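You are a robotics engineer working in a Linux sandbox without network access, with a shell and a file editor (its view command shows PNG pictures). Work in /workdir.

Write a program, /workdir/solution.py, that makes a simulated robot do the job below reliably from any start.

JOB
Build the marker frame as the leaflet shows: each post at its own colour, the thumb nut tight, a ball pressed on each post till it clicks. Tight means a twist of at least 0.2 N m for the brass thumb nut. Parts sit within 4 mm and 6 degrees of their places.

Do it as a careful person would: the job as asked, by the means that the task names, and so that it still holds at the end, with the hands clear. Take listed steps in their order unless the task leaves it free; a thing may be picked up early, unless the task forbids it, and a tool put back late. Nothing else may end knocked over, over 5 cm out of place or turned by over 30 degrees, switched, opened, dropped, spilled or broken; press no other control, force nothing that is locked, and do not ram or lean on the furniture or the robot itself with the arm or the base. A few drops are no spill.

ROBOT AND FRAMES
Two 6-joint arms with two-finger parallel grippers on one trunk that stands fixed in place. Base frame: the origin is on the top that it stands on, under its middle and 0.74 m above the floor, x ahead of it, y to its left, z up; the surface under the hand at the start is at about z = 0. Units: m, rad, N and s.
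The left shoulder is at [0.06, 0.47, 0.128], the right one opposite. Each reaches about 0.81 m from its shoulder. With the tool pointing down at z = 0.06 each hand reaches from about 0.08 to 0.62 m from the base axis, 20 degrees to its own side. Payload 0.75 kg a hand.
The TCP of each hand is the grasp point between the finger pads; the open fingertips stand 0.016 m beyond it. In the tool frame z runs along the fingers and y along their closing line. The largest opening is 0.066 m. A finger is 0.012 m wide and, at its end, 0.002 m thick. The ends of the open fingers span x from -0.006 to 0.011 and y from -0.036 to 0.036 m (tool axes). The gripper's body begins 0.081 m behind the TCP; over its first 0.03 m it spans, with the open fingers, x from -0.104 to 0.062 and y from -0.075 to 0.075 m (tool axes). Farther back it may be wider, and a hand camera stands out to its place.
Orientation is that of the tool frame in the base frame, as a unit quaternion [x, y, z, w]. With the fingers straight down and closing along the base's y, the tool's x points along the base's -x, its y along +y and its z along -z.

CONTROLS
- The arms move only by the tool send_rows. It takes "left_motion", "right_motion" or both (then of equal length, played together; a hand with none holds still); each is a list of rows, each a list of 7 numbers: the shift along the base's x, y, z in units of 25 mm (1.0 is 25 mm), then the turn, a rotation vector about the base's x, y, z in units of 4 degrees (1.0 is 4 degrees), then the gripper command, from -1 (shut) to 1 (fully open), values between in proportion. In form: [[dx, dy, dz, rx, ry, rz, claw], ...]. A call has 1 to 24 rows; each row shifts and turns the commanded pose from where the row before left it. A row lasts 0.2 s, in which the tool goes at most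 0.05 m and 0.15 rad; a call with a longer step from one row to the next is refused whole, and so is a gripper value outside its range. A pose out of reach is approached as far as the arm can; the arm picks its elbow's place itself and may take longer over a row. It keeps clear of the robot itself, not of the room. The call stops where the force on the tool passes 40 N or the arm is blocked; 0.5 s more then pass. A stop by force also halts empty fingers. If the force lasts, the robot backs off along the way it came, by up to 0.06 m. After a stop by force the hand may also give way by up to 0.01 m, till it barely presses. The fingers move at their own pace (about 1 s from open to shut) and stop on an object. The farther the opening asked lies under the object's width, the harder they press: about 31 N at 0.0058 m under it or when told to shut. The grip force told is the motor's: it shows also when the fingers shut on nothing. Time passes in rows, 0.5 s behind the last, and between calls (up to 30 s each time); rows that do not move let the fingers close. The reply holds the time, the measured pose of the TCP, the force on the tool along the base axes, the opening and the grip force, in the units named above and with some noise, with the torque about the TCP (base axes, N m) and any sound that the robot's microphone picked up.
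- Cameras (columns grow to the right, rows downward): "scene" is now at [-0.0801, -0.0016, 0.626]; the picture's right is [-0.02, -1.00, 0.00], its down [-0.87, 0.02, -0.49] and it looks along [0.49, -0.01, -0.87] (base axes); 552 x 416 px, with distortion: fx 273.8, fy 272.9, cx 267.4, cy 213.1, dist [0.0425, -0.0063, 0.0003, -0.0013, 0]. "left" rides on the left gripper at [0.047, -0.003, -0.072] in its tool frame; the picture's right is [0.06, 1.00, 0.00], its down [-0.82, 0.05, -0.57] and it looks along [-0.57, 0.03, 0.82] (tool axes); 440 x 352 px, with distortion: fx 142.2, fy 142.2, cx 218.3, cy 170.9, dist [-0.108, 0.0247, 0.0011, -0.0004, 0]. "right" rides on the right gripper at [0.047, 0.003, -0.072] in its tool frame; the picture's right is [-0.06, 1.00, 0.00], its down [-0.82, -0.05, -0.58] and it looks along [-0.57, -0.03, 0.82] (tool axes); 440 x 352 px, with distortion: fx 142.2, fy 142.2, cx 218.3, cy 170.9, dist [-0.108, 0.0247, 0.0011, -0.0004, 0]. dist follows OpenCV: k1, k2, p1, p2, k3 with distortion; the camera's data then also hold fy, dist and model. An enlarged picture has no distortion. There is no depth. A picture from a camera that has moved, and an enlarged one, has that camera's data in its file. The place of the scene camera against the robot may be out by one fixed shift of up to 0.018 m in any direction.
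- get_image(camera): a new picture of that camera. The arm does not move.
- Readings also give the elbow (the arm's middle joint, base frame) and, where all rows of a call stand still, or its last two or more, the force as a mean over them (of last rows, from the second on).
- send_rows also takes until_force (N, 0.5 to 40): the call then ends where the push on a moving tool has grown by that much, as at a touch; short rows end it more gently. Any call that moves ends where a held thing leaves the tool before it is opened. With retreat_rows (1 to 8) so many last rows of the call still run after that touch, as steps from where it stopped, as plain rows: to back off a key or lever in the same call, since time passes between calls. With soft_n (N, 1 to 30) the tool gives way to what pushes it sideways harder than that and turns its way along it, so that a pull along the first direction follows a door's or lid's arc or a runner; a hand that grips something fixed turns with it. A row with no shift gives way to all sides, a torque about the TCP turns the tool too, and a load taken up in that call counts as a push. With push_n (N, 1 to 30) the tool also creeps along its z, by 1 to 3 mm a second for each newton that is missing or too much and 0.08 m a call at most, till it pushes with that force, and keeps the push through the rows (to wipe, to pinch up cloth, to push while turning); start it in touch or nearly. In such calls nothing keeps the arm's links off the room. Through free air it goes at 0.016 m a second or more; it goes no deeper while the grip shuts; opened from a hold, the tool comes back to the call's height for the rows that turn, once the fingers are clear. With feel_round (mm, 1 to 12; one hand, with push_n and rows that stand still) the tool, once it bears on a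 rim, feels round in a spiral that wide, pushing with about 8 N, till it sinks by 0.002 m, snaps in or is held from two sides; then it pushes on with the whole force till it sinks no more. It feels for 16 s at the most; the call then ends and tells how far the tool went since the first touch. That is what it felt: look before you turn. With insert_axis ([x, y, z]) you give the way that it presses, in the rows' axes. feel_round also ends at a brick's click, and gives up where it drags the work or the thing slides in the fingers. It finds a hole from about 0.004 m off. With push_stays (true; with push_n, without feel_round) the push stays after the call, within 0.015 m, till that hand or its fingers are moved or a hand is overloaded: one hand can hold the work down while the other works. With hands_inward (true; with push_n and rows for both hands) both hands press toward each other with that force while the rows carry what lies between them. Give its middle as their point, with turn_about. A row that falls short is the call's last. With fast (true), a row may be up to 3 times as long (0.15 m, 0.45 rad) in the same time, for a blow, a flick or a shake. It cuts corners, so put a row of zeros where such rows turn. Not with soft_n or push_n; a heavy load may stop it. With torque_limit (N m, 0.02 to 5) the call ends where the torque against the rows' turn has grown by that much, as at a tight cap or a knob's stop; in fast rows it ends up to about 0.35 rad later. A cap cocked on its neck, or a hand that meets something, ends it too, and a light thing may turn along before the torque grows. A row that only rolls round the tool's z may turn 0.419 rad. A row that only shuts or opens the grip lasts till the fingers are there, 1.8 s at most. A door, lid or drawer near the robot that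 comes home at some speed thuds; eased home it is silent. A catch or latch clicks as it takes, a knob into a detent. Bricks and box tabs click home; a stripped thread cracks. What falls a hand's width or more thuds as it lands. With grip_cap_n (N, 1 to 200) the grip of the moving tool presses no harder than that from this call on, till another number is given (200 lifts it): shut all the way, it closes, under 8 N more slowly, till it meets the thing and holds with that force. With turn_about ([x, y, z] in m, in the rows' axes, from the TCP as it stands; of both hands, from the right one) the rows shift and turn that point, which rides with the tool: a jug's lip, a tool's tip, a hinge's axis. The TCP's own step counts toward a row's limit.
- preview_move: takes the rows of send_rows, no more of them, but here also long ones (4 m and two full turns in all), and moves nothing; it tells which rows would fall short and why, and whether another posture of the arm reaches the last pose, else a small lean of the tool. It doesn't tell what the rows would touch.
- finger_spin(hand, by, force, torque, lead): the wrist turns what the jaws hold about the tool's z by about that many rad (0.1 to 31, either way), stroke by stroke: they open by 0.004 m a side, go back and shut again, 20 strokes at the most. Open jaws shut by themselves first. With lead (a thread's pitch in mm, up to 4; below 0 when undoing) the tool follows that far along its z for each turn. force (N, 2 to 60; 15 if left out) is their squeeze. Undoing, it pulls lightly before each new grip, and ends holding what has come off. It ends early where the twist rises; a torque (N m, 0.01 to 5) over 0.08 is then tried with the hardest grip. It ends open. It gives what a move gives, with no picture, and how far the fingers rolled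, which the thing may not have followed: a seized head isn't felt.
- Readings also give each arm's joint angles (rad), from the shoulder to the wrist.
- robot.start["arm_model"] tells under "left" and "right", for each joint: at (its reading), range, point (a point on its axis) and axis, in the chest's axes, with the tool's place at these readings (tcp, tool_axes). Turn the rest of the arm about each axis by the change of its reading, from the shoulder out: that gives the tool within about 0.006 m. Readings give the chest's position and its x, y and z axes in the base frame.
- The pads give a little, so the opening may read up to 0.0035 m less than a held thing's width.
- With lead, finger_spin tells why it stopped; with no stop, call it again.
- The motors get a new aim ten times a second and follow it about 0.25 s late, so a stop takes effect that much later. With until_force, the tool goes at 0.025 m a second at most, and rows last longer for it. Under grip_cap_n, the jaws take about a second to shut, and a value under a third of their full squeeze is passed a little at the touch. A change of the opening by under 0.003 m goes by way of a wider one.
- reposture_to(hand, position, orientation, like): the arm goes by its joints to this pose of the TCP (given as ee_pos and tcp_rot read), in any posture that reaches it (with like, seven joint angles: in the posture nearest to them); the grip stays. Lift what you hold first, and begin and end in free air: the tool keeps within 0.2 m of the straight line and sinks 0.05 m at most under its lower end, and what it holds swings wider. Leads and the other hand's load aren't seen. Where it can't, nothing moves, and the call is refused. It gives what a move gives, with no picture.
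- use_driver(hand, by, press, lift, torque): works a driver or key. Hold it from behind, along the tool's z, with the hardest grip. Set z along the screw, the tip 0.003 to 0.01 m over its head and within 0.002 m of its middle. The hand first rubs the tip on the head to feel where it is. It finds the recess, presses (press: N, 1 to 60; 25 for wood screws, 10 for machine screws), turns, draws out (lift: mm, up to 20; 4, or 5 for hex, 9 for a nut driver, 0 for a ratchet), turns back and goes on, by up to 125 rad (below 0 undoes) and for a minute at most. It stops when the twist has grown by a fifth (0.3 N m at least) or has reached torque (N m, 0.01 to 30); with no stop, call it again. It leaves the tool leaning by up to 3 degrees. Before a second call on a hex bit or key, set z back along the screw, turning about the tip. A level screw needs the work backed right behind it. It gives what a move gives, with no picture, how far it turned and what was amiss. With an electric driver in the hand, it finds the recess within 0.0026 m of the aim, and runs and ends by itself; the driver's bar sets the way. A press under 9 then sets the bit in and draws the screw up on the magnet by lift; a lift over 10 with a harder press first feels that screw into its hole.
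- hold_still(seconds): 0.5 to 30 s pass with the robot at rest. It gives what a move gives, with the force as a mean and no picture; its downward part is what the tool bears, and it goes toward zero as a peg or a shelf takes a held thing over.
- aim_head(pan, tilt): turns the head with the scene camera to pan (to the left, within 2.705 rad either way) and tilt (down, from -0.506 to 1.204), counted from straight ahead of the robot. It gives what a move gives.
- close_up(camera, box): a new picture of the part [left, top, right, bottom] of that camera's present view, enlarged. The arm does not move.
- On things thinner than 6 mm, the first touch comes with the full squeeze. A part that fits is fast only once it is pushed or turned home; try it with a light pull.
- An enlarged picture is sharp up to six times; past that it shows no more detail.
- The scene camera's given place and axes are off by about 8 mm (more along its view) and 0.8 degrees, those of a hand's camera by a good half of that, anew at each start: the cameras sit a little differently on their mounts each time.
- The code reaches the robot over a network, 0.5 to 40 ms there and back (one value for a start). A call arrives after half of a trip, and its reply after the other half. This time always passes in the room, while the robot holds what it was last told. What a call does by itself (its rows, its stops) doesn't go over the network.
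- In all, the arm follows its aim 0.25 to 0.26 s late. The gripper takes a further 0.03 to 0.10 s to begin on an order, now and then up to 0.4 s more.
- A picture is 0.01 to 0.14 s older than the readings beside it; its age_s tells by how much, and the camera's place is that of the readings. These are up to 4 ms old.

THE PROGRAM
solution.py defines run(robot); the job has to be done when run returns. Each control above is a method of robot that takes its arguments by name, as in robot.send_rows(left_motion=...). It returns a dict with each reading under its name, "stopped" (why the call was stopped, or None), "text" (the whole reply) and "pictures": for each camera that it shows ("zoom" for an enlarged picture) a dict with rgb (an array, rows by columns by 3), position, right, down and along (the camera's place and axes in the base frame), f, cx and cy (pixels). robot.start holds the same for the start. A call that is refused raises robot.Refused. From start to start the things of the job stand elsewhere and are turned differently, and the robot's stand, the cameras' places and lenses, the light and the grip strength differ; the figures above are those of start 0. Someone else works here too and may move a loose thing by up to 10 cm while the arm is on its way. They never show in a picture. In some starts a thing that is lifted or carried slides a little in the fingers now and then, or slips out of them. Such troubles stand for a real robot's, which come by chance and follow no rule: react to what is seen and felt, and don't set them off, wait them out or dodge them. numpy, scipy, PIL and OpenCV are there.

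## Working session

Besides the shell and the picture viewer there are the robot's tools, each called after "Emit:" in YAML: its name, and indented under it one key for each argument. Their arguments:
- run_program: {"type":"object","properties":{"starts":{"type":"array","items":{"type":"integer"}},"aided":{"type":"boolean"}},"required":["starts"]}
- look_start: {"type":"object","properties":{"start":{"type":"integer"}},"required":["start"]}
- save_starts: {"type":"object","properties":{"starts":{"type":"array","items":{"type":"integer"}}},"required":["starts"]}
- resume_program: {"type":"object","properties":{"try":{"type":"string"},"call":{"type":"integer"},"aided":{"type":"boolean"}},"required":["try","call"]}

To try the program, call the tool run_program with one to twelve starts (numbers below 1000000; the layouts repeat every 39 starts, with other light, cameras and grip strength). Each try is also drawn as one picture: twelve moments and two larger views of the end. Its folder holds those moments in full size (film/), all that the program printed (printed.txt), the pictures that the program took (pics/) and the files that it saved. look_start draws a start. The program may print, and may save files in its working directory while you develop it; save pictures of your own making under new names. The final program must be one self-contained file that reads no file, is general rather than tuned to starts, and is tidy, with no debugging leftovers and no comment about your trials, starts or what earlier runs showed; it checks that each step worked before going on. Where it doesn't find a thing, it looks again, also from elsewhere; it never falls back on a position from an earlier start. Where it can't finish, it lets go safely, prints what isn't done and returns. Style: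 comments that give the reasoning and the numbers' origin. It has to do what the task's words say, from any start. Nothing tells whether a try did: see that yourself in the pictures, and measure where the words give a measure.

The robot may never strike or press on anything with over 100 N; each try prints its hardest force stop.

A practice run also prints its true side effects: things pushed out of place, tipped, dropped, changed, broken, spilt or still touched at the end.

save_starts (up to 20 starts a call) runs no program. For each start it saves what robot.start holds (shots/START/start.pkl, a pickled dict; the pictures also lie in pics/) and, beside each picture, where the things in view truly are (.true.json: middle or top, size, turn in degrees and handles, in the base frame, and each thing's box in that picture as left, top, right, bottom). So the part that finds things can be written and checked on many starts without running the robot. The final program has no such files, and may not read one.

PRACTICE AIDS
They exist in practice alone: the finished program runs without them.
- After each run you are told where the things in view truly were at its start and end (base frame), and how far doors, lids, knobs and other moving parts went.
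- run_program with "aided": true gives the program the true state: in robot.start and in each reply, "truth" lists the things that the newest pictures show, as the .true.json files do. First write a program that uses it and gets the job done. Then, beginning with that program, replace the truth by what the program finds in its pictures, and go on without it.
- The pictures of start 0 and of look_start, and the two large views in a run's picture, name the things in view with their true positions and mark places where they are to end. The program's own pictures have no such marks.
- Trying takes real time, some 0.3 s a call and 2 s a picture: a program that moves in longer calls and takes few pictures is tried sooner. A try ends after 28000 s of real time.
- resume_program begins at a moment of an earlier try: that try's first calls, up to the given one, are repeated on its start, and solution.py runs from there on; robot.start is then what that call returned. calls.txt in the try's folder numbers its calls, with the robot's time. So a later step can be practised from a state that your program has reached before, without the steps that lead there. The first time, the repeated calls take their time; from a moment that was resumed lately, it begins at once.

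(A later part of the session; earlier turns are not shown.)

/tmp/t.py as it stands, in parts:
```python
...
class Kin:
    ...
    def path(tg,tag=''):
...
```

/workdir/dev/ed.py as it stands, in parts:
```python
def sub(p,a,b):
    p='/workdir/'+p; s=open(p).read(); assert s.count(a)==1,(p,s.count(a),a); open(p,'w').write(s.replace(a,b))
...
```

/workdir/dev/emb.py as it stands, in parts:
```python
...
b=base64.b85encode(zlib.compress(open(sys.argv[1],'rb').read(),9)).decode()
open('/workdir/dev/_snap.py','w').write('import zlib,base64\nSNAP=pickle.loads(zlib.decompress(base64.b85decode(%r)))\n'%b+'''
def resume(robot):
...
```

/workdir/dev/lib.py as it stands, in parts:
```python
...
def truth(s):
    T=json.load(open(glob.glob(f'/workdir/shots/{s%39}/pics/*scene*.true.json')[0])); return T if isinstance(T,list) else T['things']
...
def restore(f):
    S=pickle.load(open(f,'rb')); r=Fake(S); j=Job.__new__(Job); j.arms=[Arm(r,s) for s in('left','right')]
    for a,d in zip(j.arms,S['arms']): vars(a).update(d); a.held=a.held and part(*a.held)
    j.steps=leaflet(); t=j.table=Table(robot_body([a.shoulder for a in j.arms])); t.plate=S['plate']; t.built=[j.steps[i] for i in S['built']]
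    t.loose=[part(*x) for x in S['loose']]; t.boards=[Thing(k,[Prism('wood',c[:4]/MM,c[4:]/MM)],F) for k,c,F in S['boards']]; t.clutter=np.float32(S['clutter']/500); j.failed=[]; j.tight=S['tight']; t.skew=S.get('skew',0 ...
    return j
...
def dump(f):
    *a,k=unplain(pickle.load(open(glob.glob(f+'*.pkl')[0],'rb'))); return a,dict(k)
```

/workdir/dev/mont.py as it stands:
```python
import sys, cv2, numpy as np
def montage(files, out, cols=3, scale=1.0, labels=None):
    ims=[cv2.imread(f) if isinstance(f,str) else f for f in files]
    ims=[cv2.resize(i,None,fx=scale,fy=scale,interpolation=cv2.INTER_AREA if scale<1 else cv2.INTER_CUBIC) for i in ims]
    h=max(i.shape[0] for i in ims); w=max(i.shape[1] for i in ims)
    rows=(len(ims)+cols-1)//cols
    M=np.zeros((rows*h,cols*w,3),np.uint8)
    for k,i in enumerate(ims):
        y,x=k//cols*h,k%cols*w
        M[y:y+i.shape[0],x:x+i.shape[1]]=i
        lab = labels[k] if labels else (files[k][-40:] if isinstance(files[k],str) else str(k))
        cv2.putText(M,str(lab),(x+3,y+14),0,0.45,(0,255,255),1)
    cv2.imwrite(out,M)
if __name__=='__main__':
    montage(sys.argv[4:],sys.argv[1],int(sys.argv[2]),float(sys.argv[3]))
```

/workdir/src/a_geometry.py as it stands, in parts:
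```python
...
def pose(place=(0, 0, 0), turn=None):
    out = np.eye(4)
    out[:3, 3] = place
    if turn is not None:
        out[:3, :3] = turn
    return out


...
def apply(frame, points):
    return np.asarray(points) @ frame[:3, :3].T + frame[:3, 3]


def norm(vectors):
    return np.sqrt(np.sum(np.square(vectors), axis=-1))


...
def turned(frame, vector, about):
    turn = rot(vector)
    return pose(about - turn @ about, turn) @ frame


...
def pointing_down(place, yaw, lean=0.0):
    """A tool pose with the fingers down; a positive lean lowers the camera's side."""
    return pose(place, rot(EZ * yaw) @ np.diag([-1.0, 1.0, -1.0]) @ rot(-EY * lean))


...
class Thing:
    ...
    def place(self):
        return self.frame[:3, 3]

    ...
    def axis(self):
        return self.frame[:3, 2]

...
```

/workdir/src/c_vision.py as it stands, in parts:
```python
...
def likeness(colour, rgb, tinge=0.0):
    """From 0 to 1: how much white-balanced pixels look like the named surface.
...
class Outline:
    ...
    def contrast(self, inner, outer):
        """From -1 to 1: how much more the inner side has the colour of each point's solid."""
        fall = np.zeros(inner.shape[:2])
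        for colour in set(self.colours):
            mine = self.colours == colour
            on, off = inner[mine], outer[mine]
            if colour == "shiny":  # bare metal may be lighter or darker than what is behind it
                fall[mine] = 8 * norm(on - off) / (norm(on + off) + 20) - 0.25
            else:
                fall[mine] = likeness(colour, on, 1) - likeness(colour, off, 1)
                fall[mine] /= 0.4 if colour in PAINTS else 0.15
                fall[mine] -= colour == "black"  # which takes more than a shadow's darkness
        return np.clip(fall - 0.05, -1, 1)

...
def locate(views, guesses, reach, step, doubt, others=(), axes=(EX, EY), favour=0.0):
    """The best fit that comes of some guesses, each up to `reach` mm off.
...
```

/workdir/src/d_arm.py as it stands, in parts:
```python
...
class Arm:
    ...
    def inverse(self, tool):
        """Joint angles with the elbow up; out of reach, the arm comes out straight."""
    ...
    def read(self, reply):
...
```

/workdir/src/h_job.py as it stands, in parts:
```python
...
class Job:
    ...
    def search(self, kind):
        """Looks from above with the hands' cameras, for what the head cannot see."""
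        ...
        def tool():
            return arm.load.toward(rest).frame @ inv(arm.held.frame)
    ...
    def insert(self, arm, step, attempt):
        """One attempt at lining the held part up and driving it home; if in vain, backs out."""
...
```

View /workdir/view/a.jpg

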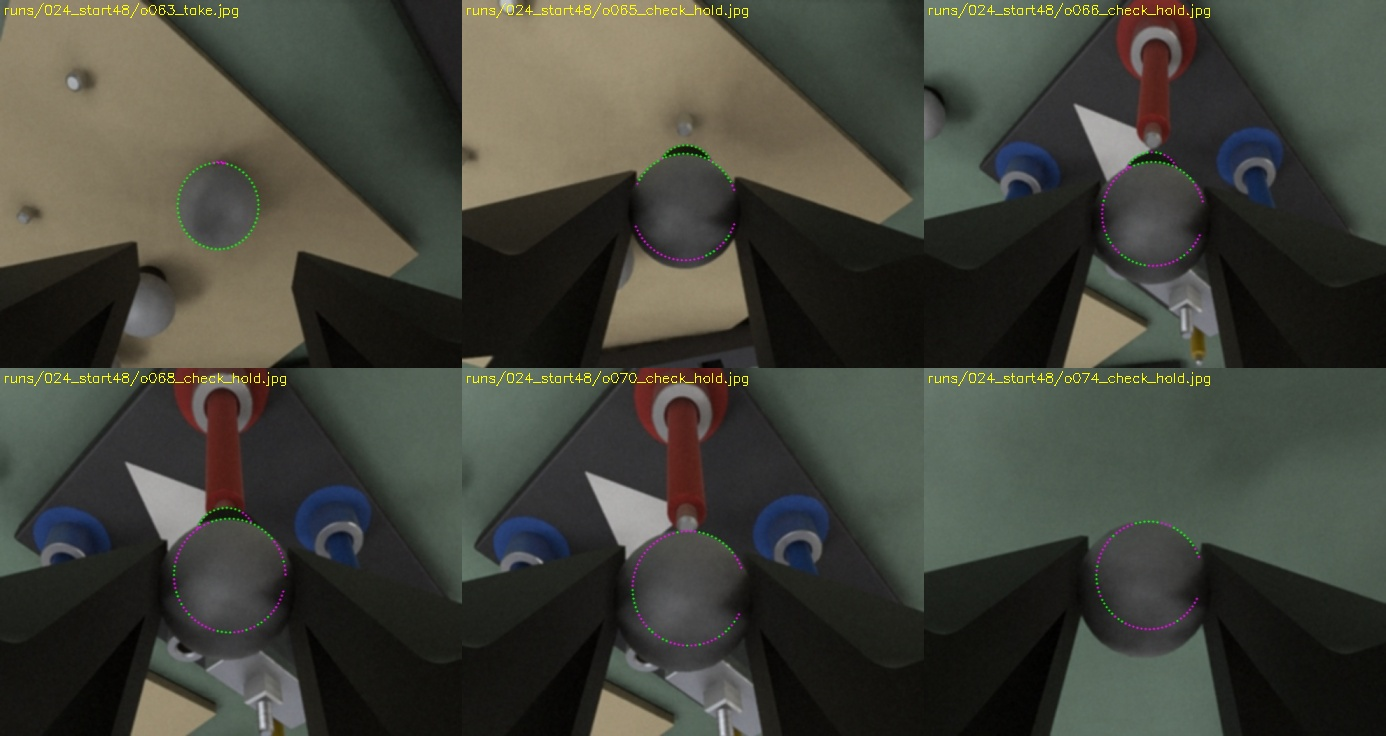

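```bash
cd /workdir && sed -n '60,100p' dev/lib.py; cat > dev/q2.py <<'E'
import glob,re,numpy as np,sys
for f in sorted(glob.glob(f'runs/{sys.argv[1]}_*/log.txt')):
    L=open(f).read().split('\n'); print(f)
    for i,l in enumerate(L):
        if ' check_hold ' in l:
            same=float(re.search(r'sup ([\d.]+)',L[i-1])[1]); sup=float(re.search(r'sup ([\d.]+)',l)[1])
            v=np.array(re.findall(r'\[([^\]]*)\]',l)[-1].split(),float)
            if same<0.55 or np.linalg.norm(v[:3])>2.5 and sup>same+0.08 or np.linalg.norm(v[3:])>6 and sup>same+0.08:
                if '48' not in f: print('  same %.2f'%same,l.strip()[:130])
E
python3 dev/q2.py 024
```

```text
    return j
def pano(d):
    F,m=pickle.load(open(d+'/pano.pkl','rb')); rgb=cv2.imread(d+'/pano.png')[:,:,::-1]
    v=View(dict(rgb=rgb[:9,:9],f=SHARP,cx=m[0]+.5,cy=m[1]+.5,right=F[:3,0],down=F[:3,1],along=F[:3,2],position=F[:3,3])); v.rgb=np.float32(rgb); v.size=np.array(rgb.shape[1::-1]); return v
def score(s,T):
    tr=[t for t in truth(s) if t['name'] in NAMES]; p=tr[0]; M=pose([*p['centre'][:2],0],rot(EZ*p['yaw']*DEG))@inv(T.plate); left=list(T.loose); out=[]; worst=0
    for t in tr[1:]:
        k=NAMES[t['name']]; c=[x for x in left if x.kind==k and norm(apply(M,mid(x))-t['centre'])<.009]
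        if not c: out.append('MISS %s%s'%(k,t['centre'])); continue
        left.remove(c[0]); worst=max(worst,norm(apply(M,mid(c[0]))-t['centre']))
        if abs(tilt(c[0].frame)/DEG-t['tilt'])>5: out.append('TILT %s true %d'%(brief(c[0]),t['tilt']))
    return 'worst %.1f '%(worst*1000)+'; '.join(out+['EXTRA '+brief(x) for x in left])
def crop(im):
    m=np.argwhere(im.any(2)); return im[m[:,0].min():m[:,0].max()]
def unplain(x):
    if isinstance(x,list): return [unplain(y) for y in x]
    if isinstance(x,dict) and '__' in x:
        o=object.__new__(globals()[x['__']]); vars(o).update({k:(np.float32(cv2.imdecode(v,1)) if k=='rgb' else unplain(v)) for k,v in x.items() if k!='__'}); return o
    return x
def dump(f):
    *a,k=unplain(pickle.load(open(glob.glob(f+'*.pkl')[0],'rb'))); return a,dict(k)
runs/024_start39/log.txt
  same 0.26 131 #127  check_hold level[409 225  24] t1 sup 0.94 n 114 [ 0.8 -1.3  0.1 -0.2 -0.4 -0. ] o015
  same 0.07 478 #448  check_hold ball[ 96 -85  41] t1 sup 0.79 n 80 [-0.3 -1.5  2.6 -0.8 -0.6  0. ] o073
  same 0.51 487 #458  check_hold ball[313  80 102] t0 sup 0.55 n 42 [ 1.5 -3.3 -5.7  0.4 -0.3 -0. ] o076
  same 0.50 536 #501  check_hold ball[379 -15 141] t3 sup 0.63 n 43 [ 2.3  3.9 -6.1 -2.3 -1.4  0. ] o082
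  same 0.49 539 #505  check_hold ball[378 -23  91] t1 sup 0.58 n 50 [-0.5 -1.3  1.9  1.2  0.2 -0. ] o084
runs/024_start41/log.txt
  same 0.34 144 #125  check_hold level[283 -16  22] t11 sup 0.43 n 50 [ 0.4 -0.  -1.5 11.3 -0.8 -0. ] o018
  same 0.09 201 #173  check_hold level[ 62 153  18] t1 sup 0.91 n 117 [-0.2  0.9  2.7  0.2  0.8 -0. ] o024
runs/024_start48/log.txt
runs/024_start51/log.txt
  same 0.46 177 #186  check_hold red[357 544  27] t5 sup 0.76 n 68 [ 2.8  1.9 -0.6  2.  -3.5 -0. ] o025
  same 0.56 274 #288  check_hold yellow[273 578  25] t2 sup 0.65 n 55 [-0.7 -0.2 -5.5 -3.3  5.3 -0. ] o045
  same 0.73 284 #294  check_hold yellow[240 161 136] t4 sup 0.82 n 62 [-0.8  1.6  5.4 -2.8 -2.  -0. ] o046
  same 0.48 387 #400  check_hold ball[339 311 138] t0 sup 0.62 n 45 [ 2.8 -1.4 -6.2 -0.3  0.4  0. ] o066
  same 0.18 487 #502  check_hold ball[ 90 -30  33] t1 sup 0.86 n 75 [-0.2 -0.3  2.   0.   0.7  0. ] o081
  same 0.22 494 #507  check_hold ball[243 161 153] t0 sup 0.71 n 60 [ 0.2 -0.3  1.9 -0.3  0.2 -0. ] o082
  same 0.12 542 #554  check_hold ball[350 -51  44] t0 sup 0.68 n 51 [ 2.3 -3.6 -3.   0.5  0.3  0. ] o089
  same 0.47 550 #560  check_hold ball[242 311 146] t3 sup 0.45 n 31 [ 1.9 -1.5 -4.1  2.7 -0.9  0. ] o090
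  same 0.41 554 #565  check_hold ball[240 311 107] t2 sup 0.49 n 39 [ 0.8 -1.3 -2.5  1.9 -1.1  0. ] o092
  same 0.07 1033 #1006  check_hold ball[79 27 41] t2 sup 0.93 n 82 [-0.2 -0.3  1.5 -1.1  0.9  0. ] o183
  same 0.48 1143 #1111  check_hold ball[291 292 224] t1 sup 0.50 n 33 [ 2.5 -2.6 -6.5  0.6 -0.2  0. ] o202
runs/024_start53/log.txt
  same 0.74 378 #381  check_hold blue[224 379  28] t1 sup 0.94 n 101 [ 0.7 -3.   1.4 -2.2 -1.5 -0.1] o058
  same 0.06 442 #441  check_hold ball[115  47  38] t0 sup 0.75 n 78 [ 0.4 -1.3  0.9 -0.9  0.2  0. ] o068
  same 0.11 492 #488  check_hold ball[ 179 -109   35] t0 sup 0.72 n 76 [ 0.9 -1.1  0.6 -0.   0.4  0. ] o076
  same 0.28 659 #645  check_hold bar[ 394 -164   25] t19 sup 0.25 n 16 [  6.2  -4.1  -5.9 -10.2 -21.4   0.4] o100
  same 0.00 680 #670  check_hold bar[343 127 140] t7 sup 0.44 n 41 [-1.6 -1.2 -5.   6.6  1.8 -2.1] o102
  same 0.33 694 #691  check_hold bar[  62 -225   61] t43 sup 0.44 n 52 [-0.3  6.7 -8.   2.1 -2.3  0.6] o104
  same 0.00 708 #714  check_hold bar[342 128 140] t8 sup 0.42 n 39 [-2.8  0.9 -6.   7.5  1.9 -2.6] o106
  same 0.30 722 #734  check_hold bar[  61 -237   71] t41 sup 0.52 n 51 [ 0.5 -2.5 -0.9  3.9  1.5  0. ] o108
  same 0.26 842 #845  check_hold bar[346 131 119] t11 sup 0.86 n 95 [-0.8  1.6  4.7  8.9  4.   0. ] o122
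  same 0.23 861 #859  check_hold bar[347 131 119] t11 sup 0.89 n 108 [-0.5  1.1  3.5  9.6  4.1 -0. ] o126
  same 0.43 932 #906  check_hold nut[ 268 -303   41] t178 sup 0.52 n 101 [ 0.8  0.1  5.5 -0.9 -4.3  0.1] o136
  same 0.49 945 #913  check_hold nut[177  -2  32] t98 sup 0.65 n 113 [-2.3  1.  -0.6 -0.6 -2.   0.9] o137
  same 0.65 1298 #1228  check_hold red[316 333  29] t1 sup 0.89 n 90 [-0.5  0.2  3.3 -0.6 -0.5 -0. ] o199
  same 0.76 1308 #1239  check_hold red[390  39 120] t4 sup 0.86 n 77 [ 3.5 -3.7  0.3 -2.8 -2.6  0. ] o203
  same 0.41 1429 #1349  check_hold ball[385  38 230] t3 sup 0.42 n 41 [-2.9 -3.2  3.4  1.3 -2.9 -0. ] o226
  same 0.45 1433 #1355  check_hold ball[384  43 217] t2 sup 0.46 n 47 [-1.2 -1.2  1.3  0.3 -1.4  0. ] o229
  same 0.41 1482 #1402  check_hold ball[ 298 -191   55] t2 sup 0.42 n 47 [ 1.3 -0.4  1.   0.7  0.1 -0. ] o235
  same 0.54 1500 #1411  check_hold ball[323 183 230] t5 sup 0.56 n 35 [-0.3 -0.3  0.7 -4.9  1.1  0. ] o236
runs/024_start58/log.txt
runs/024_start60/log.txt
  same 0.14 125 #131  check_hold level[156 265  42] t2 sup 0.88 n 107 [ 1.2 -1.5 -0.2 -0.1  0.1  0. ] o015
  same 0.49 136 #140  check_hold level[321  65  28] t2 sup 0.56 n 74 [-1.9  0.1  1.9  0.5  2.3 -0. ] o018
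  same 0.61 191 #194  check_hold red[186 117  36] t1 sup 0.74 n 72 [-1.   1.5 -2.2  0.3  0.3 -0. ] o028
  same 0.50 570 #560  check_hold ball[ 304 -174   53] t1 sup 0.85 n 78 [-0.6 -0.6 -0.6 -0.9 -0.6 -0. ] o089
  same 0.13 662 #642  check_hold bar[261  66 121] t14 sup 0.86 n 98 [-1.4  0.   4.5  1.1 13.7  0.6] o102
  same 0.16 733 #702  check_hold nut[101  -1  15] t0 sup 0.91 n 109 [-0.1  0.1 -2.7  0.   0.4 -0. ] o113
  same 0.74 1015 #960  check_hold red[257 318  26] t2 sup 0.85 n 83 [-1.9  1.  -1.4  1.7  2.5  0. ] o163
  same 0.54 1080 #1025  check_hold yellow[204  65 207] t4 sup 0.81 n 62 [-0.2 -1.2  3.  -4.3 -0.2  0. ] o177
  same 0.42 1138 #1082  check_hold ball[355  67 228] t3 sup 0.48 n 48 [-2.2  2.   2.3 -1.1 -2.2 -0. ] o190
  same 0.52 1142 #1088  check_hold ball[356  65 214] t2 sup 0.45 n 52 [-1.9  2.4  2.5 -1.9 -0.3 -0. ] o193
runs/024_start63/log.txt
  same 0.26 137 #124  check_hold level[220 185 126] t1 sup 0.97 n 116 [-0.3  0.6 -2.2  0.5  0.1 -0. ] o016
  same 0.64 231 #210  check_hold blue[253 255 135] t1 sup 0.80 n 77 [-1.6 -0.5  5.7 -0.2  0.7 -0. ] o036
  same 0.49 336 #315  check_hold blue[227 480  29] t1 sup 0.75 n 73 [ 0.5  0.2  3.  -0.3 -0.3  0. ] o058
  same 0.33 396 #369  check_hold ball[285   8  53] t1 sup 0.72 n 68 [ 0.4  0.2  1.7 -0.1  0.4 -0. ] o068
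  same 0.00 445 #414  check_hold ball[167  25  42] t1 sup 0.65 n 68 [ 0.5 -1.5  2.3 -1.9  0.   0. ] o076
  same 0.47 495 #461  check_hold ball[260  69  52] t1 sup 0.70 n 68 [ 0.4  0.2  1.3 -1.   0.1  0. ] o084
  same 0.02 522 #485  check_hold ball[179 162  94] t27 sup 0.70 n 82 [ 0.4 -0.8  4.9 25.1  4.7 -0.2] o089
  same 0.27 569 #526  check_hold ball[319 -74  52] t2 sup 0.72 n 73 [ 0.1  1.8  0.5 -1.1 -0.5 -0. ] o096
  same 0.20 690 #628  check_hold nut[116 -35  22] t2 sup 0.86 n 109 [ 0.8 -0.5  1.1  0.3  0.2  0. ] o115
  same 0.40 892 #800  check_hold red[320 439  28] t4 sup 0.73 n 70 [ 1.5 -0.1  0.  -1.6 -3.9  0. ] o159
  same 0.66 898 #804  check_hold red[231 151 145] t1 sup 0.84 n 73 [ 0.6 -1.3 -2.3  0.6  0.5  0. ] o160
  same 0.54 953 #854  check_hold yellow[194 294 117] t9 sup 0.45 n 30 [ 3.9 -8.1 -3.2 -8.  -3.7  0. ] o176
  same 0.32 1002 #901  check_hold ball[180 -84  42] t1 sup 0.67 n 63 [-0.1  0.5 -0.9 -0.9 -0.7 -0. ] o185
runs/024_start65/log.txt
  same 0.29 383 #387  check_hold ball[261   4  51] t1 sup 0.80 n 75 [-0.3 -0.4  1.2 -1.  -0.5 -0. ] o065
  same 0.34 435 #439  check_hold ball[260  55  52] t1 sup 0.82 n 77 [-0.2 -0.5  1.  -1.4 -0.1 -0. ] o073
  same 0.41 493 #494  check_hold ball[193 285 152] t1 sup 0.62 n 44 [-0.3 -0.5  1.1 -0.7 -0.9  0. ] o082
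  same 0.54 722 #702  check_hold nut[135   0  23] t1 sup 0.90 n 113 [-0.3 -0.2  1.7  0.9 -0.4 -0. ] o115
runs/024_start69/log.txt
  same 0.09 644 #594  check_hold ball[ 289 -305   53] t2 sup 0.72 n 71 [0.4 1.  0.5 0.5 0.6 0. ] o092
  same 0.73 981 #897  check_hold red[286 -39 120] t4 sup 0.83 n 73 [ 3.1 -4.1  0.1 -2.7 -2.  -0. ] o159
  same 0.49 1021 #936  check_hold yellow[196 310  28] t2 sup 0.77 n 70 [-0.1 -0.2  0.2  0.7  1.2  0. ] o168
  same 0.45 1035 #949  check_hold yellow[147  34 119] t1 sup 0.55 n 42 [ 0.8 -1.3 -1.  -0.8 -0.5 -0. ] o172
  same 0.30 1142 #1042  check_hold ball[ 192 -239   38] t159 sup 0.77 n 72 [-0.5 -0.2  0.5  2.8  1.8 -1.3] o191
  same 0.54 1147 #1045  check_hold ball[ 126 -162   33] t99 sup 0.63 n 64 [-1.2 -0.3  0.1 -0.3  1.6 -0.4] o192
  same 0.14 1229 #1108  check_hold ball[ 138 -161   34] t71 sup 0.58 n 57 [ 0.1  0.3 -5.   0.5 -1.7  0.1] o198
runs/024_start71/log.txt
  same 0.08 128 #119  check_hold level[357 -32  35] t7 sup 0.47 n 61 [ 0.  -0.2  4.9 -7.8 -3.7 -0. ] o015
  same 0.21 143 #136  check_hold level[119 203  21] t1 sup 0.88 n 107 [-0.3 -0.5  1.   1.  -0.5 -0. ] o017
  same 0.73 244 #221  check_hold red[352 429  29] t2 sup 0.85 n 81 [-2.   1.  -1.3  1.4  3.5 -0. ] o031
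  same 0.75 350 #319  check_hold yellow[283 323  29] t1 sup 0.86 n 71 [ 0.9 -0.3 -2.8  0.8  1.4  0. ] o051
  same 0.07 460 #423  check_hold ball[232 -27  54] t1 sup 0.76 n 71 [-0.3  1.2 -0.3 -0.5 -0.3  0. ] o071
  same 0.03 465 #428  check_hold ball[364 114 135] t1 sup 0.62 n 48 [ 3.2 -3.2 -4.7  0.8  0.6 -0. ] o072
  same 0.21 630 #570  check_hold ball[319 206 155] t4 sup 0.55 n 46 [-1.6  1.7  3.4 -1.8 -2.8  0. ] o096
  same 0.45 633 #574  check_hold ball[322 203 108] t2 sup 0.69 n 67 [ 1.7 -1.8 -2.8  1.6  2.  -0. ] o098
  same 0.50 785 #704  check_hold nut[101  -1  22] t3 sup 0.77 n 95 [ 1.  -0.5 -1.1  1.4  0.7 -0. ] o119
  same 0.70 1000 #888  check_hold red[189  83 120] t3 sup 0.80 n 70 [ 1.  -3.9  1.1 -3.  -0.8  0. ] o167
  same 0.50 1056 #942  check_hold yellow[337 140 121] t30 sup 0.26 n 14 [ 12.1 -14.4  -0.1 -23.  -19.8  -0.1] o180
  same 0.54 1166 #1036  check_hold ball[326 155 236] t2 sup 0.57 n 42 [-0.9  1.2  1.6 -1.3 -0.2  0. ] o200
runs/024_start72/log.txt
  same 0.10 418 #385  check_hold ball[ 318 -237   56] t1 sup 0.69 n 66 [ 0.4 -0.1  1.9  0.7  0.3  0. ] o065
  same 0.43 474 #437  check_hold ball[ 310 -188   54] t1 sup 0.72 n 64 [0.6 0.3 0.8 0.8 0.7 0. ] o073
  same 0.36 525 #482  check_hold ball[ 259 -196   54] t1 sup 0.69 n 70 [ 0.3  0.3  1.2  0.8 -0.9  0. ] o081
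  same 0.53 636 #582  check_hold bar[301 -21 157] t8 sup 0.49 n 46 [ 1.2  0.5 11.  -1.6  7.3 -0.3] o098
```

```bash
cd /workdir && r=runs/024_start; python3 dev/mont.py view/a.jpg 4 0.55 ${r}39/o076*.jpg ${r}51/o090*.jpg ${r}53/o226*.jpg ${r}53/o235*.jpg ${r}60/o193*.jpg ${r}71/o096*.jpg ${r}41/o018*.jpg ${r}71/o015*.jpg ${r}53/o100*.jpg ${r}53/o102*.jpg ${r}53/o136*.jpg ${r}71/o180*.jpg
```

```text
(no output)
```

View /workdir/view/a.jpg

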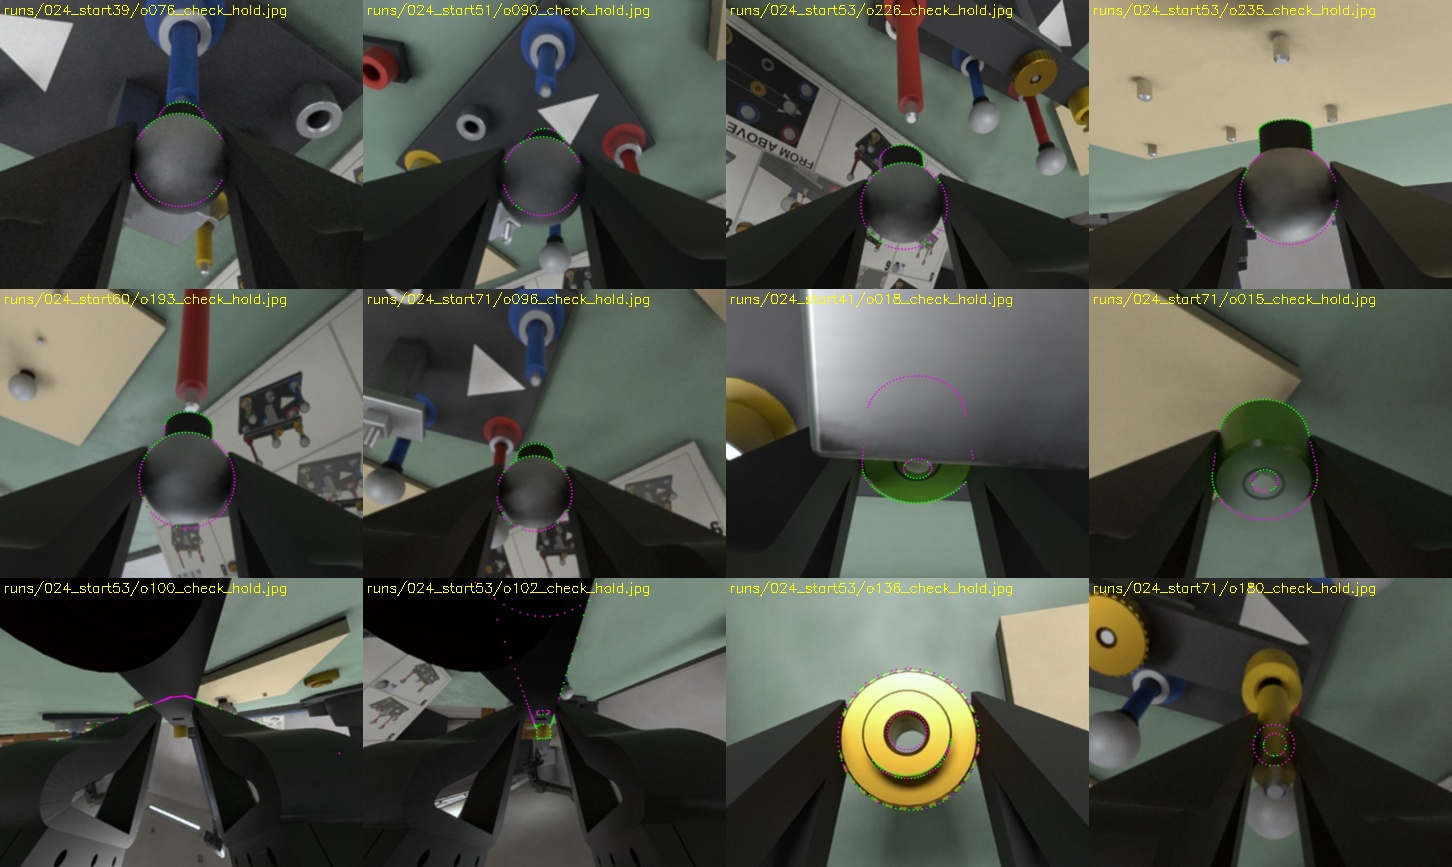

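```bash
cd /workdir/runs && grep -A62 "PLAN cross" 024_start53/log.txt | grep -v "survey\|  o[0-9]*$" | cut -c1-170 | head -90; echo; grep -h PLAN 024_*/log.txt | awk '{for(i=1;i<=NF;i++) if($i=="cost" && $(i+1)>3.5) print}' | sed 's/ at (.*) mm on the//' | cut -c1-140
```

```text
 631 #627  PLAN cross bar right cost 8.0 bar[ 389 -162    9] t5 lean 45 
 648 #633  take bar[ 388 -160   11] t4 sup 0.89 n 66 [-1.3  2.2  2.  -0.3 -1.5 -0.5] o098
 653 #638  take bar[ 389 -160   11] t4 sup 0.75 n 130 [ 0.9 -0.3  0.5  0.3  0.1  0. ] o099
 659 #645  same sup 0.28 n 11
 659 #645  check_hold bar[ 394 -164   25] t19 sup 0.25 n 16 [  6.2  -4.1  -5.9 -10.2 -21.4   0.4] o100
 680 #670  same sup 0.00 n 0
 680 #670  check_hold bar[343 127 140] t7 sup 0.44 n 41 [-1.6 -1.2 -5.   6.6  1.8 -2.1] o102
 694 #691  same sup 0.33 n 13
 694 #691  check_hold bar[  62 -225   61] t43 sup 0.44 n 52 [-0.3  6.7 -8.   2.1 -2.3  0.6] o104
 708 #714  same sup 0.00 n 0
 708 #714  check_hold bar[342 128 140] t8 sup 0.42 n 39 [-2.8  0.9 -6.   7.5  1.9 -2.6] o106
 722 #734  same sup 0.30 n 12
 722 #734  check_hold bar[  61 -237   71] t41 sup 0.52 n 51 [ 0.5 -2.5 -0.9  3.9  1.5  0. ] o108
 737 #757  PLAN cross bar right cost 11.0 bar[  60 -238    1] t1 lean -13 via bar[111  16   0] t0
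 753 #761  take bar[  61 -238   -1] t1 sup 0.89 n 115 [ 0.8  0.4 -2.  -1.5  0.2 -0.6] o110
 758 #768  take bar[  61 -238   -1] t1 sup 0.88 n 211 [ 0.4 -0.   0.3  0.5 -0.8  0.1] o111
 763 #774  same sup 0.67 n 72
 763 #774  check_hold bar[  61 -239   24] t1 sup 0.78 n 86 [-0.   0.3  1.   0.1  0.7 -0. ] o112
 763 #774  held w 23.5 24.2 [-0.2  0.  -0.7 -0.7  0.  -0.2]
 772 #780  same sup 0.81 n 89
 772 #780  check_hold bar[111  15  17] t1 sup 0.81 n 90 [ 0.1 -0.1 -0.  -0.3 -0.5  0. ] o113
 789 #803  PLAN cross bar left cost 3.2 bar[111  16   0] t0 lean 12 
 804 #809  take bar[113  14  -3] t2 sup 0.98 n 90 [ 1.4 -2.2 -3.1  2.  -1.2  0.6] o115
 806 #812  take bar[113  14  -3] t2 sup 0.96 n 189 [ 0.2 -0.2 -0.4 -0.5 -0.2 -0. ] o116
 814 #822  same sup 0.78 n 86
 814 #822  check_hold bar[112  15  19] t2 sup 0.85 n 93 [ 0.1 -0.6  0.1 -0.7  0.4  0.2] o117
 814 #822  held w 23.5 24.1 [-0.8  0.4  2.6 -0.  -1.1 -0.2]
 820 #826  same sup 0.72 n 79
 820 #826  check_hold bar[347 127 151] t1 sup 0.73 n 80 [-0.3  0.1  0.3  0.2  0.8  0.1] o118
 820 #826  sight_seat plate[348 130   0] t1 sup 0.81 n 264 [ 0.9  0.5  0.4  0.4 -0.4  0.3] o119
 823 #831  same sup 0.70 n 77
 823 #831  check_hold bar[346 130 115] t0 sup 0.70 n 77 [-0.2  0.   0.1 -0.2  0.6  0. ] o120
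 823 #831  sight_seat plate[348 130   0] t1 sup 0.82 n 263 [ 0.1  0.3 -0.3  0.2  0.6 -0.1] o121
 829 #838  mouth [ 0.4 -1.1 24.4 -0.1 -0.2 -0.1] 1.0
 831 #839  {'push_n': 8} F [-0.3, 0.0, 8.2] T [0.31, 0.2, 0.06] w 0.0235 []
 837 #840  {'push_n': 9, 'feel_round': 3} F [-0.4, -0.3, 0.4] T [-0.15, -0.2, 0.0] w 0.0235 ['stopped in row 8 (left hand): it sank and bears again, or is held from two s
 839 #841  {'push_n': 1} F [-1.1, 1.2, 1.4] T [-0.07, -0.1, 0.03] w 0.0235 []
 839 #841  home False [ 0.8 -0.6  2.1 -0.5 -0.5  0.1]
 842 #845  same sup 0.26 n 29
 842 #845  check_hold bar[346 131 119] t11 sup 0.86 n 95 [-0.8  1.6  4.7  8.9  4.   0. ] o122
 842 #845  sight_seat plate[348 130   0] t1 sup 0.82 n 253 [-0.2 -0.   0.2  0.1  0.  -0.1] o123
 845 #850  same sup 0.86 n 95
 845 #850  check_hold bar[348 127 114] t1 sup 0.82 n 92 [ 0.1 -0.3 -0.7 -0.3  0.1 -0. ] o124
 845 #850  sight_seat plate[348 130   1] t0 sup 0.76 n 250 [ 0.4 -0.3  0.2 -0.5 -0.1  0.1] o125
 847 #852  mouth [ 0.4  1.  23.1 -0.  -0.2  0.1] 1.7
 850 #853  {'push_n': 8} F [-0.9, 0.6, 7.5] T [0.32, 0.21, 0.01] w 0.0235 []
 855 #854  {'push_n': 9, 'feel_round': 3} F [-2.8, 1.5, -0.4] T [-0.16, -0.25, 0.0] w 0.0235 ['stopped in row 8 (left hand): it sank and bears again, or is held from two 
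 858 #855  {'push_n': 1} F [-1.9, 2.4, 1.8] T [-0.08, -0.18, 0.05] w 0.0235 []
 858 #855  home False [ 0.9 -0.3  2.4 -0.5 -0.2  0. ]
 861 #859  same sup 0.23 n 26
 861 #859  check_hold bar[347 131 119] t11 sup 0.89 n 108 [-0.5  1.1  3.5  9.6  4.1 -0. ] o126
 861 #859  sight_seat plate[348 130   0] t0 sup 0.76 n 216 [ 0.1  0.  -0.2  0.1 -0.2 -0. ] o127
 863 #863  same sup 0.88 n 106
 863 #863  check_hold bar[349 128 117] t0 sup 0.91 n 110 [ 0.1 -0.1  0.2 -0.2 -0.1 -0. ] o128
 863 #863  sight_seat plate[349 130   1] t0 sup 0.82 n 234 [ 0.8  0.6  0.2  0.  -0.2 -0.1] o129
 865 #865  mouth [-1.2  1.4 24.  -0.3 -0.2  0.2] 1.1
 868 #866  {'push_n': 8} F [-2.3, 5.1, 14.2] T [0.38, 0.37, -0.1] w 0.0235 []
 870 #867  {'push_n': 1} F [-0.6, 0.0, 4.6] T [0.11, 0.16, -0.03] w 0.0235 []
 870 #867  home True [ 0.   0.8 -0.3 -0.5 -0.2  0.5]
 874 #872  sight_seat plate[348 130   1] t0 sup 0.79 n 279 [-0.4 -0.1  0.   0.2  0.3  0.1] o130
 874 #872  measure_skew bar[348 130  85] t1 sup 0.87 n 201 [-0.2  0.5  0.1  0.  -0.   0.2] o131
 874 #872  skew 0.2
 874 #872  confirm bar[348 130  85] t1 sup 0.87 n 100 [-0.2  0.6  0.1  0.1 -0.1 -0. ] o132
 883 #890  PLAN thumb nut right cost 22.6 nut[ 270 -305   14] t180 lean 142 via nut[181  -2  14] t96
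 924 #895  take nut[ 269 -304   12] t179 sup 1.00 n 136 [-0.8  0.9 -2.   0.3  0.8 -0. ] o134
 928 #900  take nut[ 269 -305   13] t178 sup 0.84 n 226 [ 0.3 -0.1  0.7 -0.2  1.8  0. ] o135
 932 #906  same sup 0.43 n 75
 932 #906  check_hold nut[ 268 -303   41] t178 sup 0.52 n 101 [ 0.8  0.1  5.5 -0.9 -4.3  0.1] o136
 932 #906  held w 24.8 23.7 [ 1.2 -0.  -1.9  0.7 -4.5  0.5]
 945 #913  same sup 0.49 n 91
 945 #913  check_hold nut[177  -2  32] t98 sup 0.65 n 113 [-2.3  1.  -0.6 -0.6 -2.   0.9] o137
 963 #936  PLAN thumb nut right cost 11.5 nut[180  -2  13] t90 lean -58 via nut[105   1   3] t22
 992 #944  take nut[182  -9  12] t91 sup 0.91 n 96 [ 2.4 -6.4 -1.2 -0.2 -0.6  0.4] o139
 995 #948  take nut[181  -8  13] t93 sup 0.74 n 178 [-1.   0.3  1.7 -0.7 -2.7  0.1] o140
1002 #955  same sup 0.74 n 97
1002 #955  check_hold nut[182  -9  36] t93 sup 0.77 n 101 [ 0.  -0.2 -0.3  0.2  0.5 -1.2] o141
1002 #955  held w 24.5 24.0 [-0.3 -0.2  0.9  0.6  0.4  1. ]
1009 #959  same sup 0.80 n 105
1009 #959  check_hold nut[106   1  22] t22 sup 0.79 n 103 [ 0.1 -0.1  0.3 -0.1 -0.4 -0.1] o142

 622 #585  PLAN cross bar right cost 5.0 bar[ 393 -290   -2] t0 lean 12 
 686 #637  PLAN thumb nut right cost 5.7 nut[ 241 -373    0] t1 lean 1 
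 688 #594  PLAN cross bar right cost 3.7 bar[ 417 -181   -1] t0 lean -0 
 747 #647  PLAN thumb nut right cost 15.4 nut[ 198 -321   13] t88 lean 76 via nut[ 98 -36   3] t22
 633 #645  PLAN thumb nut right cost 10.6 nut[310 -89  10] t1 lean -12 via nut[136   0   0] t0
 631 #627  PLAN cross bar right cost 8.0 bar[ 389 -162    9] t5 lean 45 
 737 #757  PLAN cross bar right cost 11.0 bar[  60 -238    1] t1 lean -13 via bar[111  16   0] t0
 883 #890  PLAN thumb nut right cost 22.6 nut[ 270 -305   14] t180 lean 142 via nut[181  -2  14] t96
 963 #936  PLAN thumb nut right cost 11.5 nut[180  -2  13] t90 lean -58 via nut[105   1   3] t22
 599 #594  PLAN cross bar right cost 5.2 bar[  88 -172    0] t1 lean 21 
 694 #682  PLAN thumb nut right cost 11.8 nut[ 173 -297    0] t2 lean 13 via nut[102   0   0] t0
 777 #749  PLAN thumb nut left cost 5.7 nut[ 76 -47   0] t1 lean -0 
 601 #556  PLAN cross bar left cost 7.3 bar[457 -79  -2] t1 lean -25 
1028 #930  PLAN ball on the yellow post bar left cost 8.3 ball[ 13 136  12] t72 lean 84 
  95 #109  PLAN bubble level left cost 5.3 level[138 371  -1] t0 lean -12 
 595 #593  PLAN cross bar left cost 3.7 bar[425  49  -2] t0 lean 0 
 652 #645  PLAN thumb nut right cost 10.6 nut[ 262 -187    0] t2 lean -12 via nut[138   0   0] t0
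1110 #1023  PLAN ball on the yellow post bar right cost 14.6 ball[ 196 -239   12] t157 lean 146 via ball[ 126 -162   12] t100
1167 #1064  PLAN ball on the yellow post bar right cost 6.1 ball[ 126 -162   12] t100 lean 55 
 652 #596  PLAN cross bar right cost 8.6 bar[ 281 -285   -1] t0 lean 22 
 714 #651  PLAN thumb nut right cost 10.9 nut[ 264 -205   10] t2 lean -12 via nut[102   0   0] t0
 101 #103  PLAN bubble level left cost 3.7 level[154  95  -1] t1 lean 21 
 664 #615  PLAN thumb nut right cost 4.5 nut[ 191 -352    0] t2 lean -1 
```

```bash
cd /workdir && cat > dev/q3.py <<'E'
import sys; sys.path.insert(0,'dev')
from lib import *
j=restore('runs/024_start41/s1029.pkl')
a=j.arms[0]; print(a.upper,a.fore,a.hand,a.shoulder)
out=[]
for s in range(39):
    p=[t for t in truth(s) if t['name']=='marker plate'][0]
    e=[a.inverse(pointing_down([*p['centre'][:2],z],0))[2] for z in (.1225,.16) for a in j.arms]
    out.append((max(e[:2]),max(e[2:]),s,p['centre'][:2]))
for o in sorted(out)[:14]: print('%.2f %.2f'%o[:2],o[2:])
E
python3 dev/q3.py
```

```text
0.30584239405288466 0.3000295652098306 0.19973317200705543 [0.06 0.47 0.13]
0.80 0.62 (11, [0.337, 0.0])
0.92 0.78 (4, [0.376, 0.042])
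0.96 0.83 (22, [0.346, 0.027])
0.97 0.84 (27, [0.322, 0.014])
1.01 0.89 (10, [0.303, -0.009])
1.04 0.92 (13, [0.278, -0.001])
1.06 0.94 (25, [0.347, 0.043])
1.10 0.98 (33, [0.293, -0.017])
1.15 1.04 (0, [0.311, 0.036])
1.17 1.06 (8, [0.275, 0.02])
1.20 1.09 (28, [0.245, 0.011])
1.22 1.11 (3, [0.342, 0.067])
1.23 1.13 (7, [0.229, 0.011])
1.26 1.16 (38, [0.258, 0.028])
```

```bash
cd /workdir && cat > dev/q4.py <<'E'
import sys,os; sys.path.insert(0,'dev')
from lib import *
import re
def cases(kind,who='check_hold',pat='024'):
    for f in sorted(glob.glob(f'runs/{pat}_*/log.txt')):
        for l in open(f):
            m=re.search(rf' {who} {kind}\[.* (o\d+)$',l.strip())
            if m and glob.glob(os.path.dirname(f)+'/'+m[1]+'*.pkl'): yield os.path.dirname(f)+'/'+m[1]
if __name__=='__main__':
  last=None
  for c in cases('ball'):
    (views,guesses,reach,step,doubt,others),k=dump(c)
    v=views[0]; tool=v.frame@v.riders[0].frame
    load=guesses[0]; load=load.at(pose(apply(tool,PAD),load.frame[:3,:3]))
    g=[load.at(turned(load.frame,tool[:3,1]*a*DEG,apply(tool,PAD))) for a in sorted(range(-30,31,5),key=abs)]
    f=locate(views,g,reach,step,doubt,others,**k)
    h=f.thing.at(inv(tool)@f.thing.frame)
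    s=c.split('/')[1][9:]
    if s!=last: print('\n',s,end=' ')
    last=s
    print('%s:%.1f,%.1f,%.0f/%.0f'%(c[-3:],*(h.place[::2]*1000),np.arctan2(-h.axis[0],-h.axis[2])/DEG,f.support*100),end=' ')
E
cat dev/ed.py; time python3 dev/q4.py > dev/q4_old.txt; python3 - <<'E'
import sys; sys.path.insert(0,'/workdir/dev')
from ed import *
sub(C,'''            if colour == "shiny":  # bare metal may be lighter or darker than what is behind it
                fall[mine] = 8 * norm(on - off) / (norm(on + off) + 20) - 0.25
            else:
                fall[mine] = likeness(colour, on, 1) - likeness(colour, off, 1)
                fall[mine] /= 0.4 if colour in PAINTS else 0.15
                fall[mine] -= colour == "black"  # which takes more than a shadow's darkness
''','''            tinted = likeness(colour, on, 1) - likeness(colour, off, 1)
            tinted /= 0.4 if colour in PAINTS else 0.15
            # Bare metal may be lighter or darker than what is behind it, and so may a ball in the shade.
            either = 8 * norm(on - off) / (norm(on + off) + 20) - 0.25
            if colour == "grey" and self.view.riders:
                tinted = np.maximum(tinted, np.minimum(either, 0.7))
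            # Black takes more than a shadow's darkness.
            fall[mine] = either if colour == "shiny" else tinted - (colour == "black")
''')
E
python3 dev/q4.py > dev/q4_new.txt; grep "^ 48\|^ 51\|^ 53" dev/q4_old.txt; echo; cat dev/q4_new.txt
```

```text
def sub(p,a,b):
    p='/workdir/'+p; s=open(p).read(); assert s.count(a)==1,(p,s.count(a),a); open(p,'w').write(s.replace(a,b))
def between(p,a,b,new):
    p='/workdir/'+p; s=open(p).read(); i=s.index(a); k=s.index(b,i+1) if b else len(s); open(p,'w').write(s[:i]+new+s[k:])
A,B,C,D,E,F,G,H,Z=['src/'+n+'.py' for n in 'a_geometry b_models c_vision d_arm e_planning f_calibration g_survey h_job z_main'.split()]
 48 065:0.3,14.9,11/59 066:-0.8,18.1,12/45 068:-0.9,18.4,12/49 070:0.9,15.1,-17/33 072:-2.1,19.2,12/46 074:1.6,7.1,-17/63 076:-1.8,18.1,-2/51 078:-0.4,13.6,-12/43 080:-1.5,16.3,15/51 082:1.6,6.6,-12/65 084:-2.0,18.1,-12/56 085:-0.1,12.0,-17/52 086:1.1,8.2,-7/55 087:1.8,6.0,-17/62 
 51 065:2.3,10.1,12/70 066:0.4,16.1,12/62 068:0.7,15.3,13/61 073:2.4,10.3,11/73 074:0.3,17.3,12/62 076:2.3,10.8,12/67 081:2.5,9.5,11/86 082:1.8,7.6,11/71 084:1.8,7.6,11/66 089:-0.2,13.9,12/73 090:-0.7,15.5,13/49 092:-1.2,16.6,13/49 183:1.3,10.0,21/93 184:1.1,10.6,21/81 187:1.2,10.5,21/74 190:1.2,10.4,21/77 193:0.9,11.0,22/79 201:1.7,10.0,12/72 202:-0.7,17.6,12/48 205:1.8,9.8,12/61 
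 53 068:0.3,9.4,11/74 069:0.7,8.4,11/62 071:0.4,9.0,11/67 076:1.4,9.5,21/71 077:0.8,10.7,23/71 079:1.6,9.0,21/61 084:2.7,11.2,12/83 085:3.1,10.2,-13/70 087:3.1,10.3,12/75 092:2.9,9.7,29/76 093:3.3,9.0,29/74 095:3.0,9.7,30/73 225:2.5,9.0,30/68 226:4.4,4.2,27/43 229:3.3,7.0,29/45 235:3.3,7.8,48/41 236:3.4,8.2,43/62 239:3.0,9.2,46/66 


 39 065:2.3,10.3,12/97 066:2.4,10.3,11/96 068:2.4,10.3,12/96 073:0.9,7.6,11/84 074:-2.5,15.9,13/63 076:-2.8,16.7,12/56 081:2.8,9.5,11/88 082:2.9,9.3,11/91 084:2.9,9.3,11/87 089:2.6,10.2,11/90 090:2.7,10.1,11/90 092:2.7,10.1,11/91 
 41 074:2.2,10.5,22/94 075:2.4,10.3,22/92 077:2.4,10.2,22/93 082:2.7,11.3,12/95 083:2.9,10.9,12/89 085:3.1,10.6,12/100 090:1.8,11.0,12/92 091:2.2,10.1,12/78 093:1.9,10.8,11/88 098:1.6,10.9,22/95 099:2.3,9.8,21/94 101:2.1,10.1,21/95 195:2.4,10.2,12/87 196:2.5,10.0,12/90 199:2.5,10.0,12/87 
 48 065:1.8,9.2,12/96 066:-0.1,16.1,12/57 068:-0.7,18.0,12/53 070:-1.6,17.5,9/49 072:-1.2,16.2,12/46 074:1.6,7.0,-17/87 076:-1.2,16.2,13/50 078:1.5,7.2,-12/88 080:-1.5,16.4,-2/53 082:1.6,6.6,-7/86 084:-2.0,18.1,-12/56 085:-1.9,11.1,-2/51 086:1.7,6.3,-17/93 087:1.2,7.8,-2/70 
 51 065:2.3,10.1,12/96 066:2.3,10.1,12/97 068:2.3,10.1,12/94 073:2.4,10.4,11/97 074:2.2,10.8,12/91 076:2.3,10.7,12/86 081:2.5,9.3,11/95 082:1.8,7.6,11/88 084:1.8,7.6,11/86 089:1.5,8.5,12/92 090:1.7,8.3,12/87 092:1.7,8.1,-8/87 183:1.3,10.0,21/95 184:1.2,10.4,21/96 187:1.2,10.5,21/90 190:1.2,10.4,21/96 193:1.2,10.5,21/91 201:1.7,10.0,12/94 202:-0.8,17.7,12/58 205:1.7,9.9,12/85 
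 53 068:0.3,9.4,11/94 069:0.5,8.8,11/90 071:0.6,8.8,11/93 076:1.6,9.0,21/91 077:1.4,9.5,21/94 079:1.6,9.1,21/90 084:3.0,10.5,12/90 085:3.1,10.3,14/86 087:3.1,10.3,12/88 092:2.8,10.0,30/98 093:3.1,9.4,29/98 095:2.9,9.9,30/94 225:2.4,9.3,30/96 226:2.6,9.1,29/90 229:2.5,9.2,30/86 235:0.5,16.9,52/62 236:3.1,8.8,44/83 239:2.9,9.3,46/95 
 60 065:2.1,11.0,20/98 066:2.1,11.1,20/94 068:2.3,10.9,20/93 073:2.3,10.5,11/94 074:2.4,10.4,12/87 076:2.6,10.2,11/92 081:2.5,9.5,11/96 082:2.7,9.2,11/84 084:2.6,9.3,11/90 089:3.2,10.7,12/88 090:3.1,11.1,12/85 092:3.3,10.4,12/88 189:2.4,10.3,30/94 190:2.6,9.9,29/88 193:-0.2,16.7,34/65 199:3.1,10.4,11/89 200:3.3,10.0,11/92 203:3.3,10.0,11/94 
 63 068:2.6,9.9,12/98 069:2.6,9.9,12/95 071:2.7,9.7,12/97 076:0.6,8.2,10/93 077:0.3,8.8,11/93 079:0.5,8.4,10/91 084:1.9,10.2,11/97 085:2.1,9.9,11/94 087:2.0,10.1,11/97 089:0.4,5.2,36/91 091:0.6,4.7,35/95 096:3.4,8.7,21/96 097:3.5,8.6,21/89 099:3.3,9.4,22/90 185:2.3,11.3,11/86 186:2.3,11.3,11/99 189:2.3,11.1,11/99 197:1.7,9.4,11/93 198:2.0,9.0,11/93 201:1.8,9.3,11/98 
 65 065:2.4,9.0,11/96 066:2.5,8.8,10/95 068:2.5,8.9,11/91 073:2.3,10.6,10/96 074:2.6,10.0,10/89 076:2.5,10.4,10/92 081:1.9,8.5,11/95 082:-1.1,15.5,11/59 084:2.3,7.8,11/87 091:2.1,9.8,11/93 092:2.2,9.6,11/94 094:2.3,9.4,11/97 185:2.4,10.5,11/90 186:2.4,10.5,11/95 189:2.4,10.5,11/96 195:3.0,10.0,21/85 196:2.7,10.6,21/95 199:2.8,10.3,21/93 
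 69 068:2.4,10.0,12/94 069:2.4,9.9,12/95 071:2.7,9.5,11/95 076:2.6,10.5,11/97 077:2.8,10.3,11/93 079:2.6,10.6,11/95 084:3.1,11.2,12/97 085:3.5,10.6,-18/94 087:3.2,11.1,12/85 092:1.5,10.9,12/97 093:1.4,11.2,13/94 095:1.8,10.6,12/95 181:2.7,10.4,12/94 182:2.6,10.5,12/93 185:2.6,10.5,12/96 191:1.8,9.7,146/91 192:1.7,9.6,145/89 198:-0.3,15.8,33/68 199:3.0,8.7,27/91 202:2.4,9.9,30/94 
 71 071:3.4,11.4,12/98 072:2.8,9.1,12/85 074:2.9,9.1,12/87 079:2.7,10.7,12/94 080:2.7,11.0,12/98 082:2.8,10.8,12/99 087:2.8,9.0,11/94 088:3.1,8.5,11/86 090:3.1,8.4,11/80 095:1.0,9.3,21/94 096:1.3,8.8,21/90 098:1.5,8.6,21/90 189:2.3,11.3,21/93 190:2.7,10.6,20/94 193:2.7,10.8,21/94 199:2.4,10.5,21/95 200:2.9,9.2,20/92 203:2.6,9.9,21/95 
 72 065:2.4,9.7,12/96 066:2.5,9.6,12/95 068:2.5,9.6,12/93 073:2.2,11.0,12/86 074:2.5,10.3,11/90 076:2.5,10.2,11/91 081:1.7,10.3,12/96 082:2.0,9.7,11/90 084:1.8,10.4,12/92 089:2.4,10.3,11/88 090:2.6,9.9,10/92 092:2.5,10.2,11/91 175:2.5,9.2,21/91 176:2.6,9.2,21/96 179:2.6,9.2,21/96 185:2.6,9.9,12/91 186:2.5,10.1,12/94 189:2.7,9.7,12/95 
real	0m9.587s
user	0m9.583s
sys	0m0.128s
```

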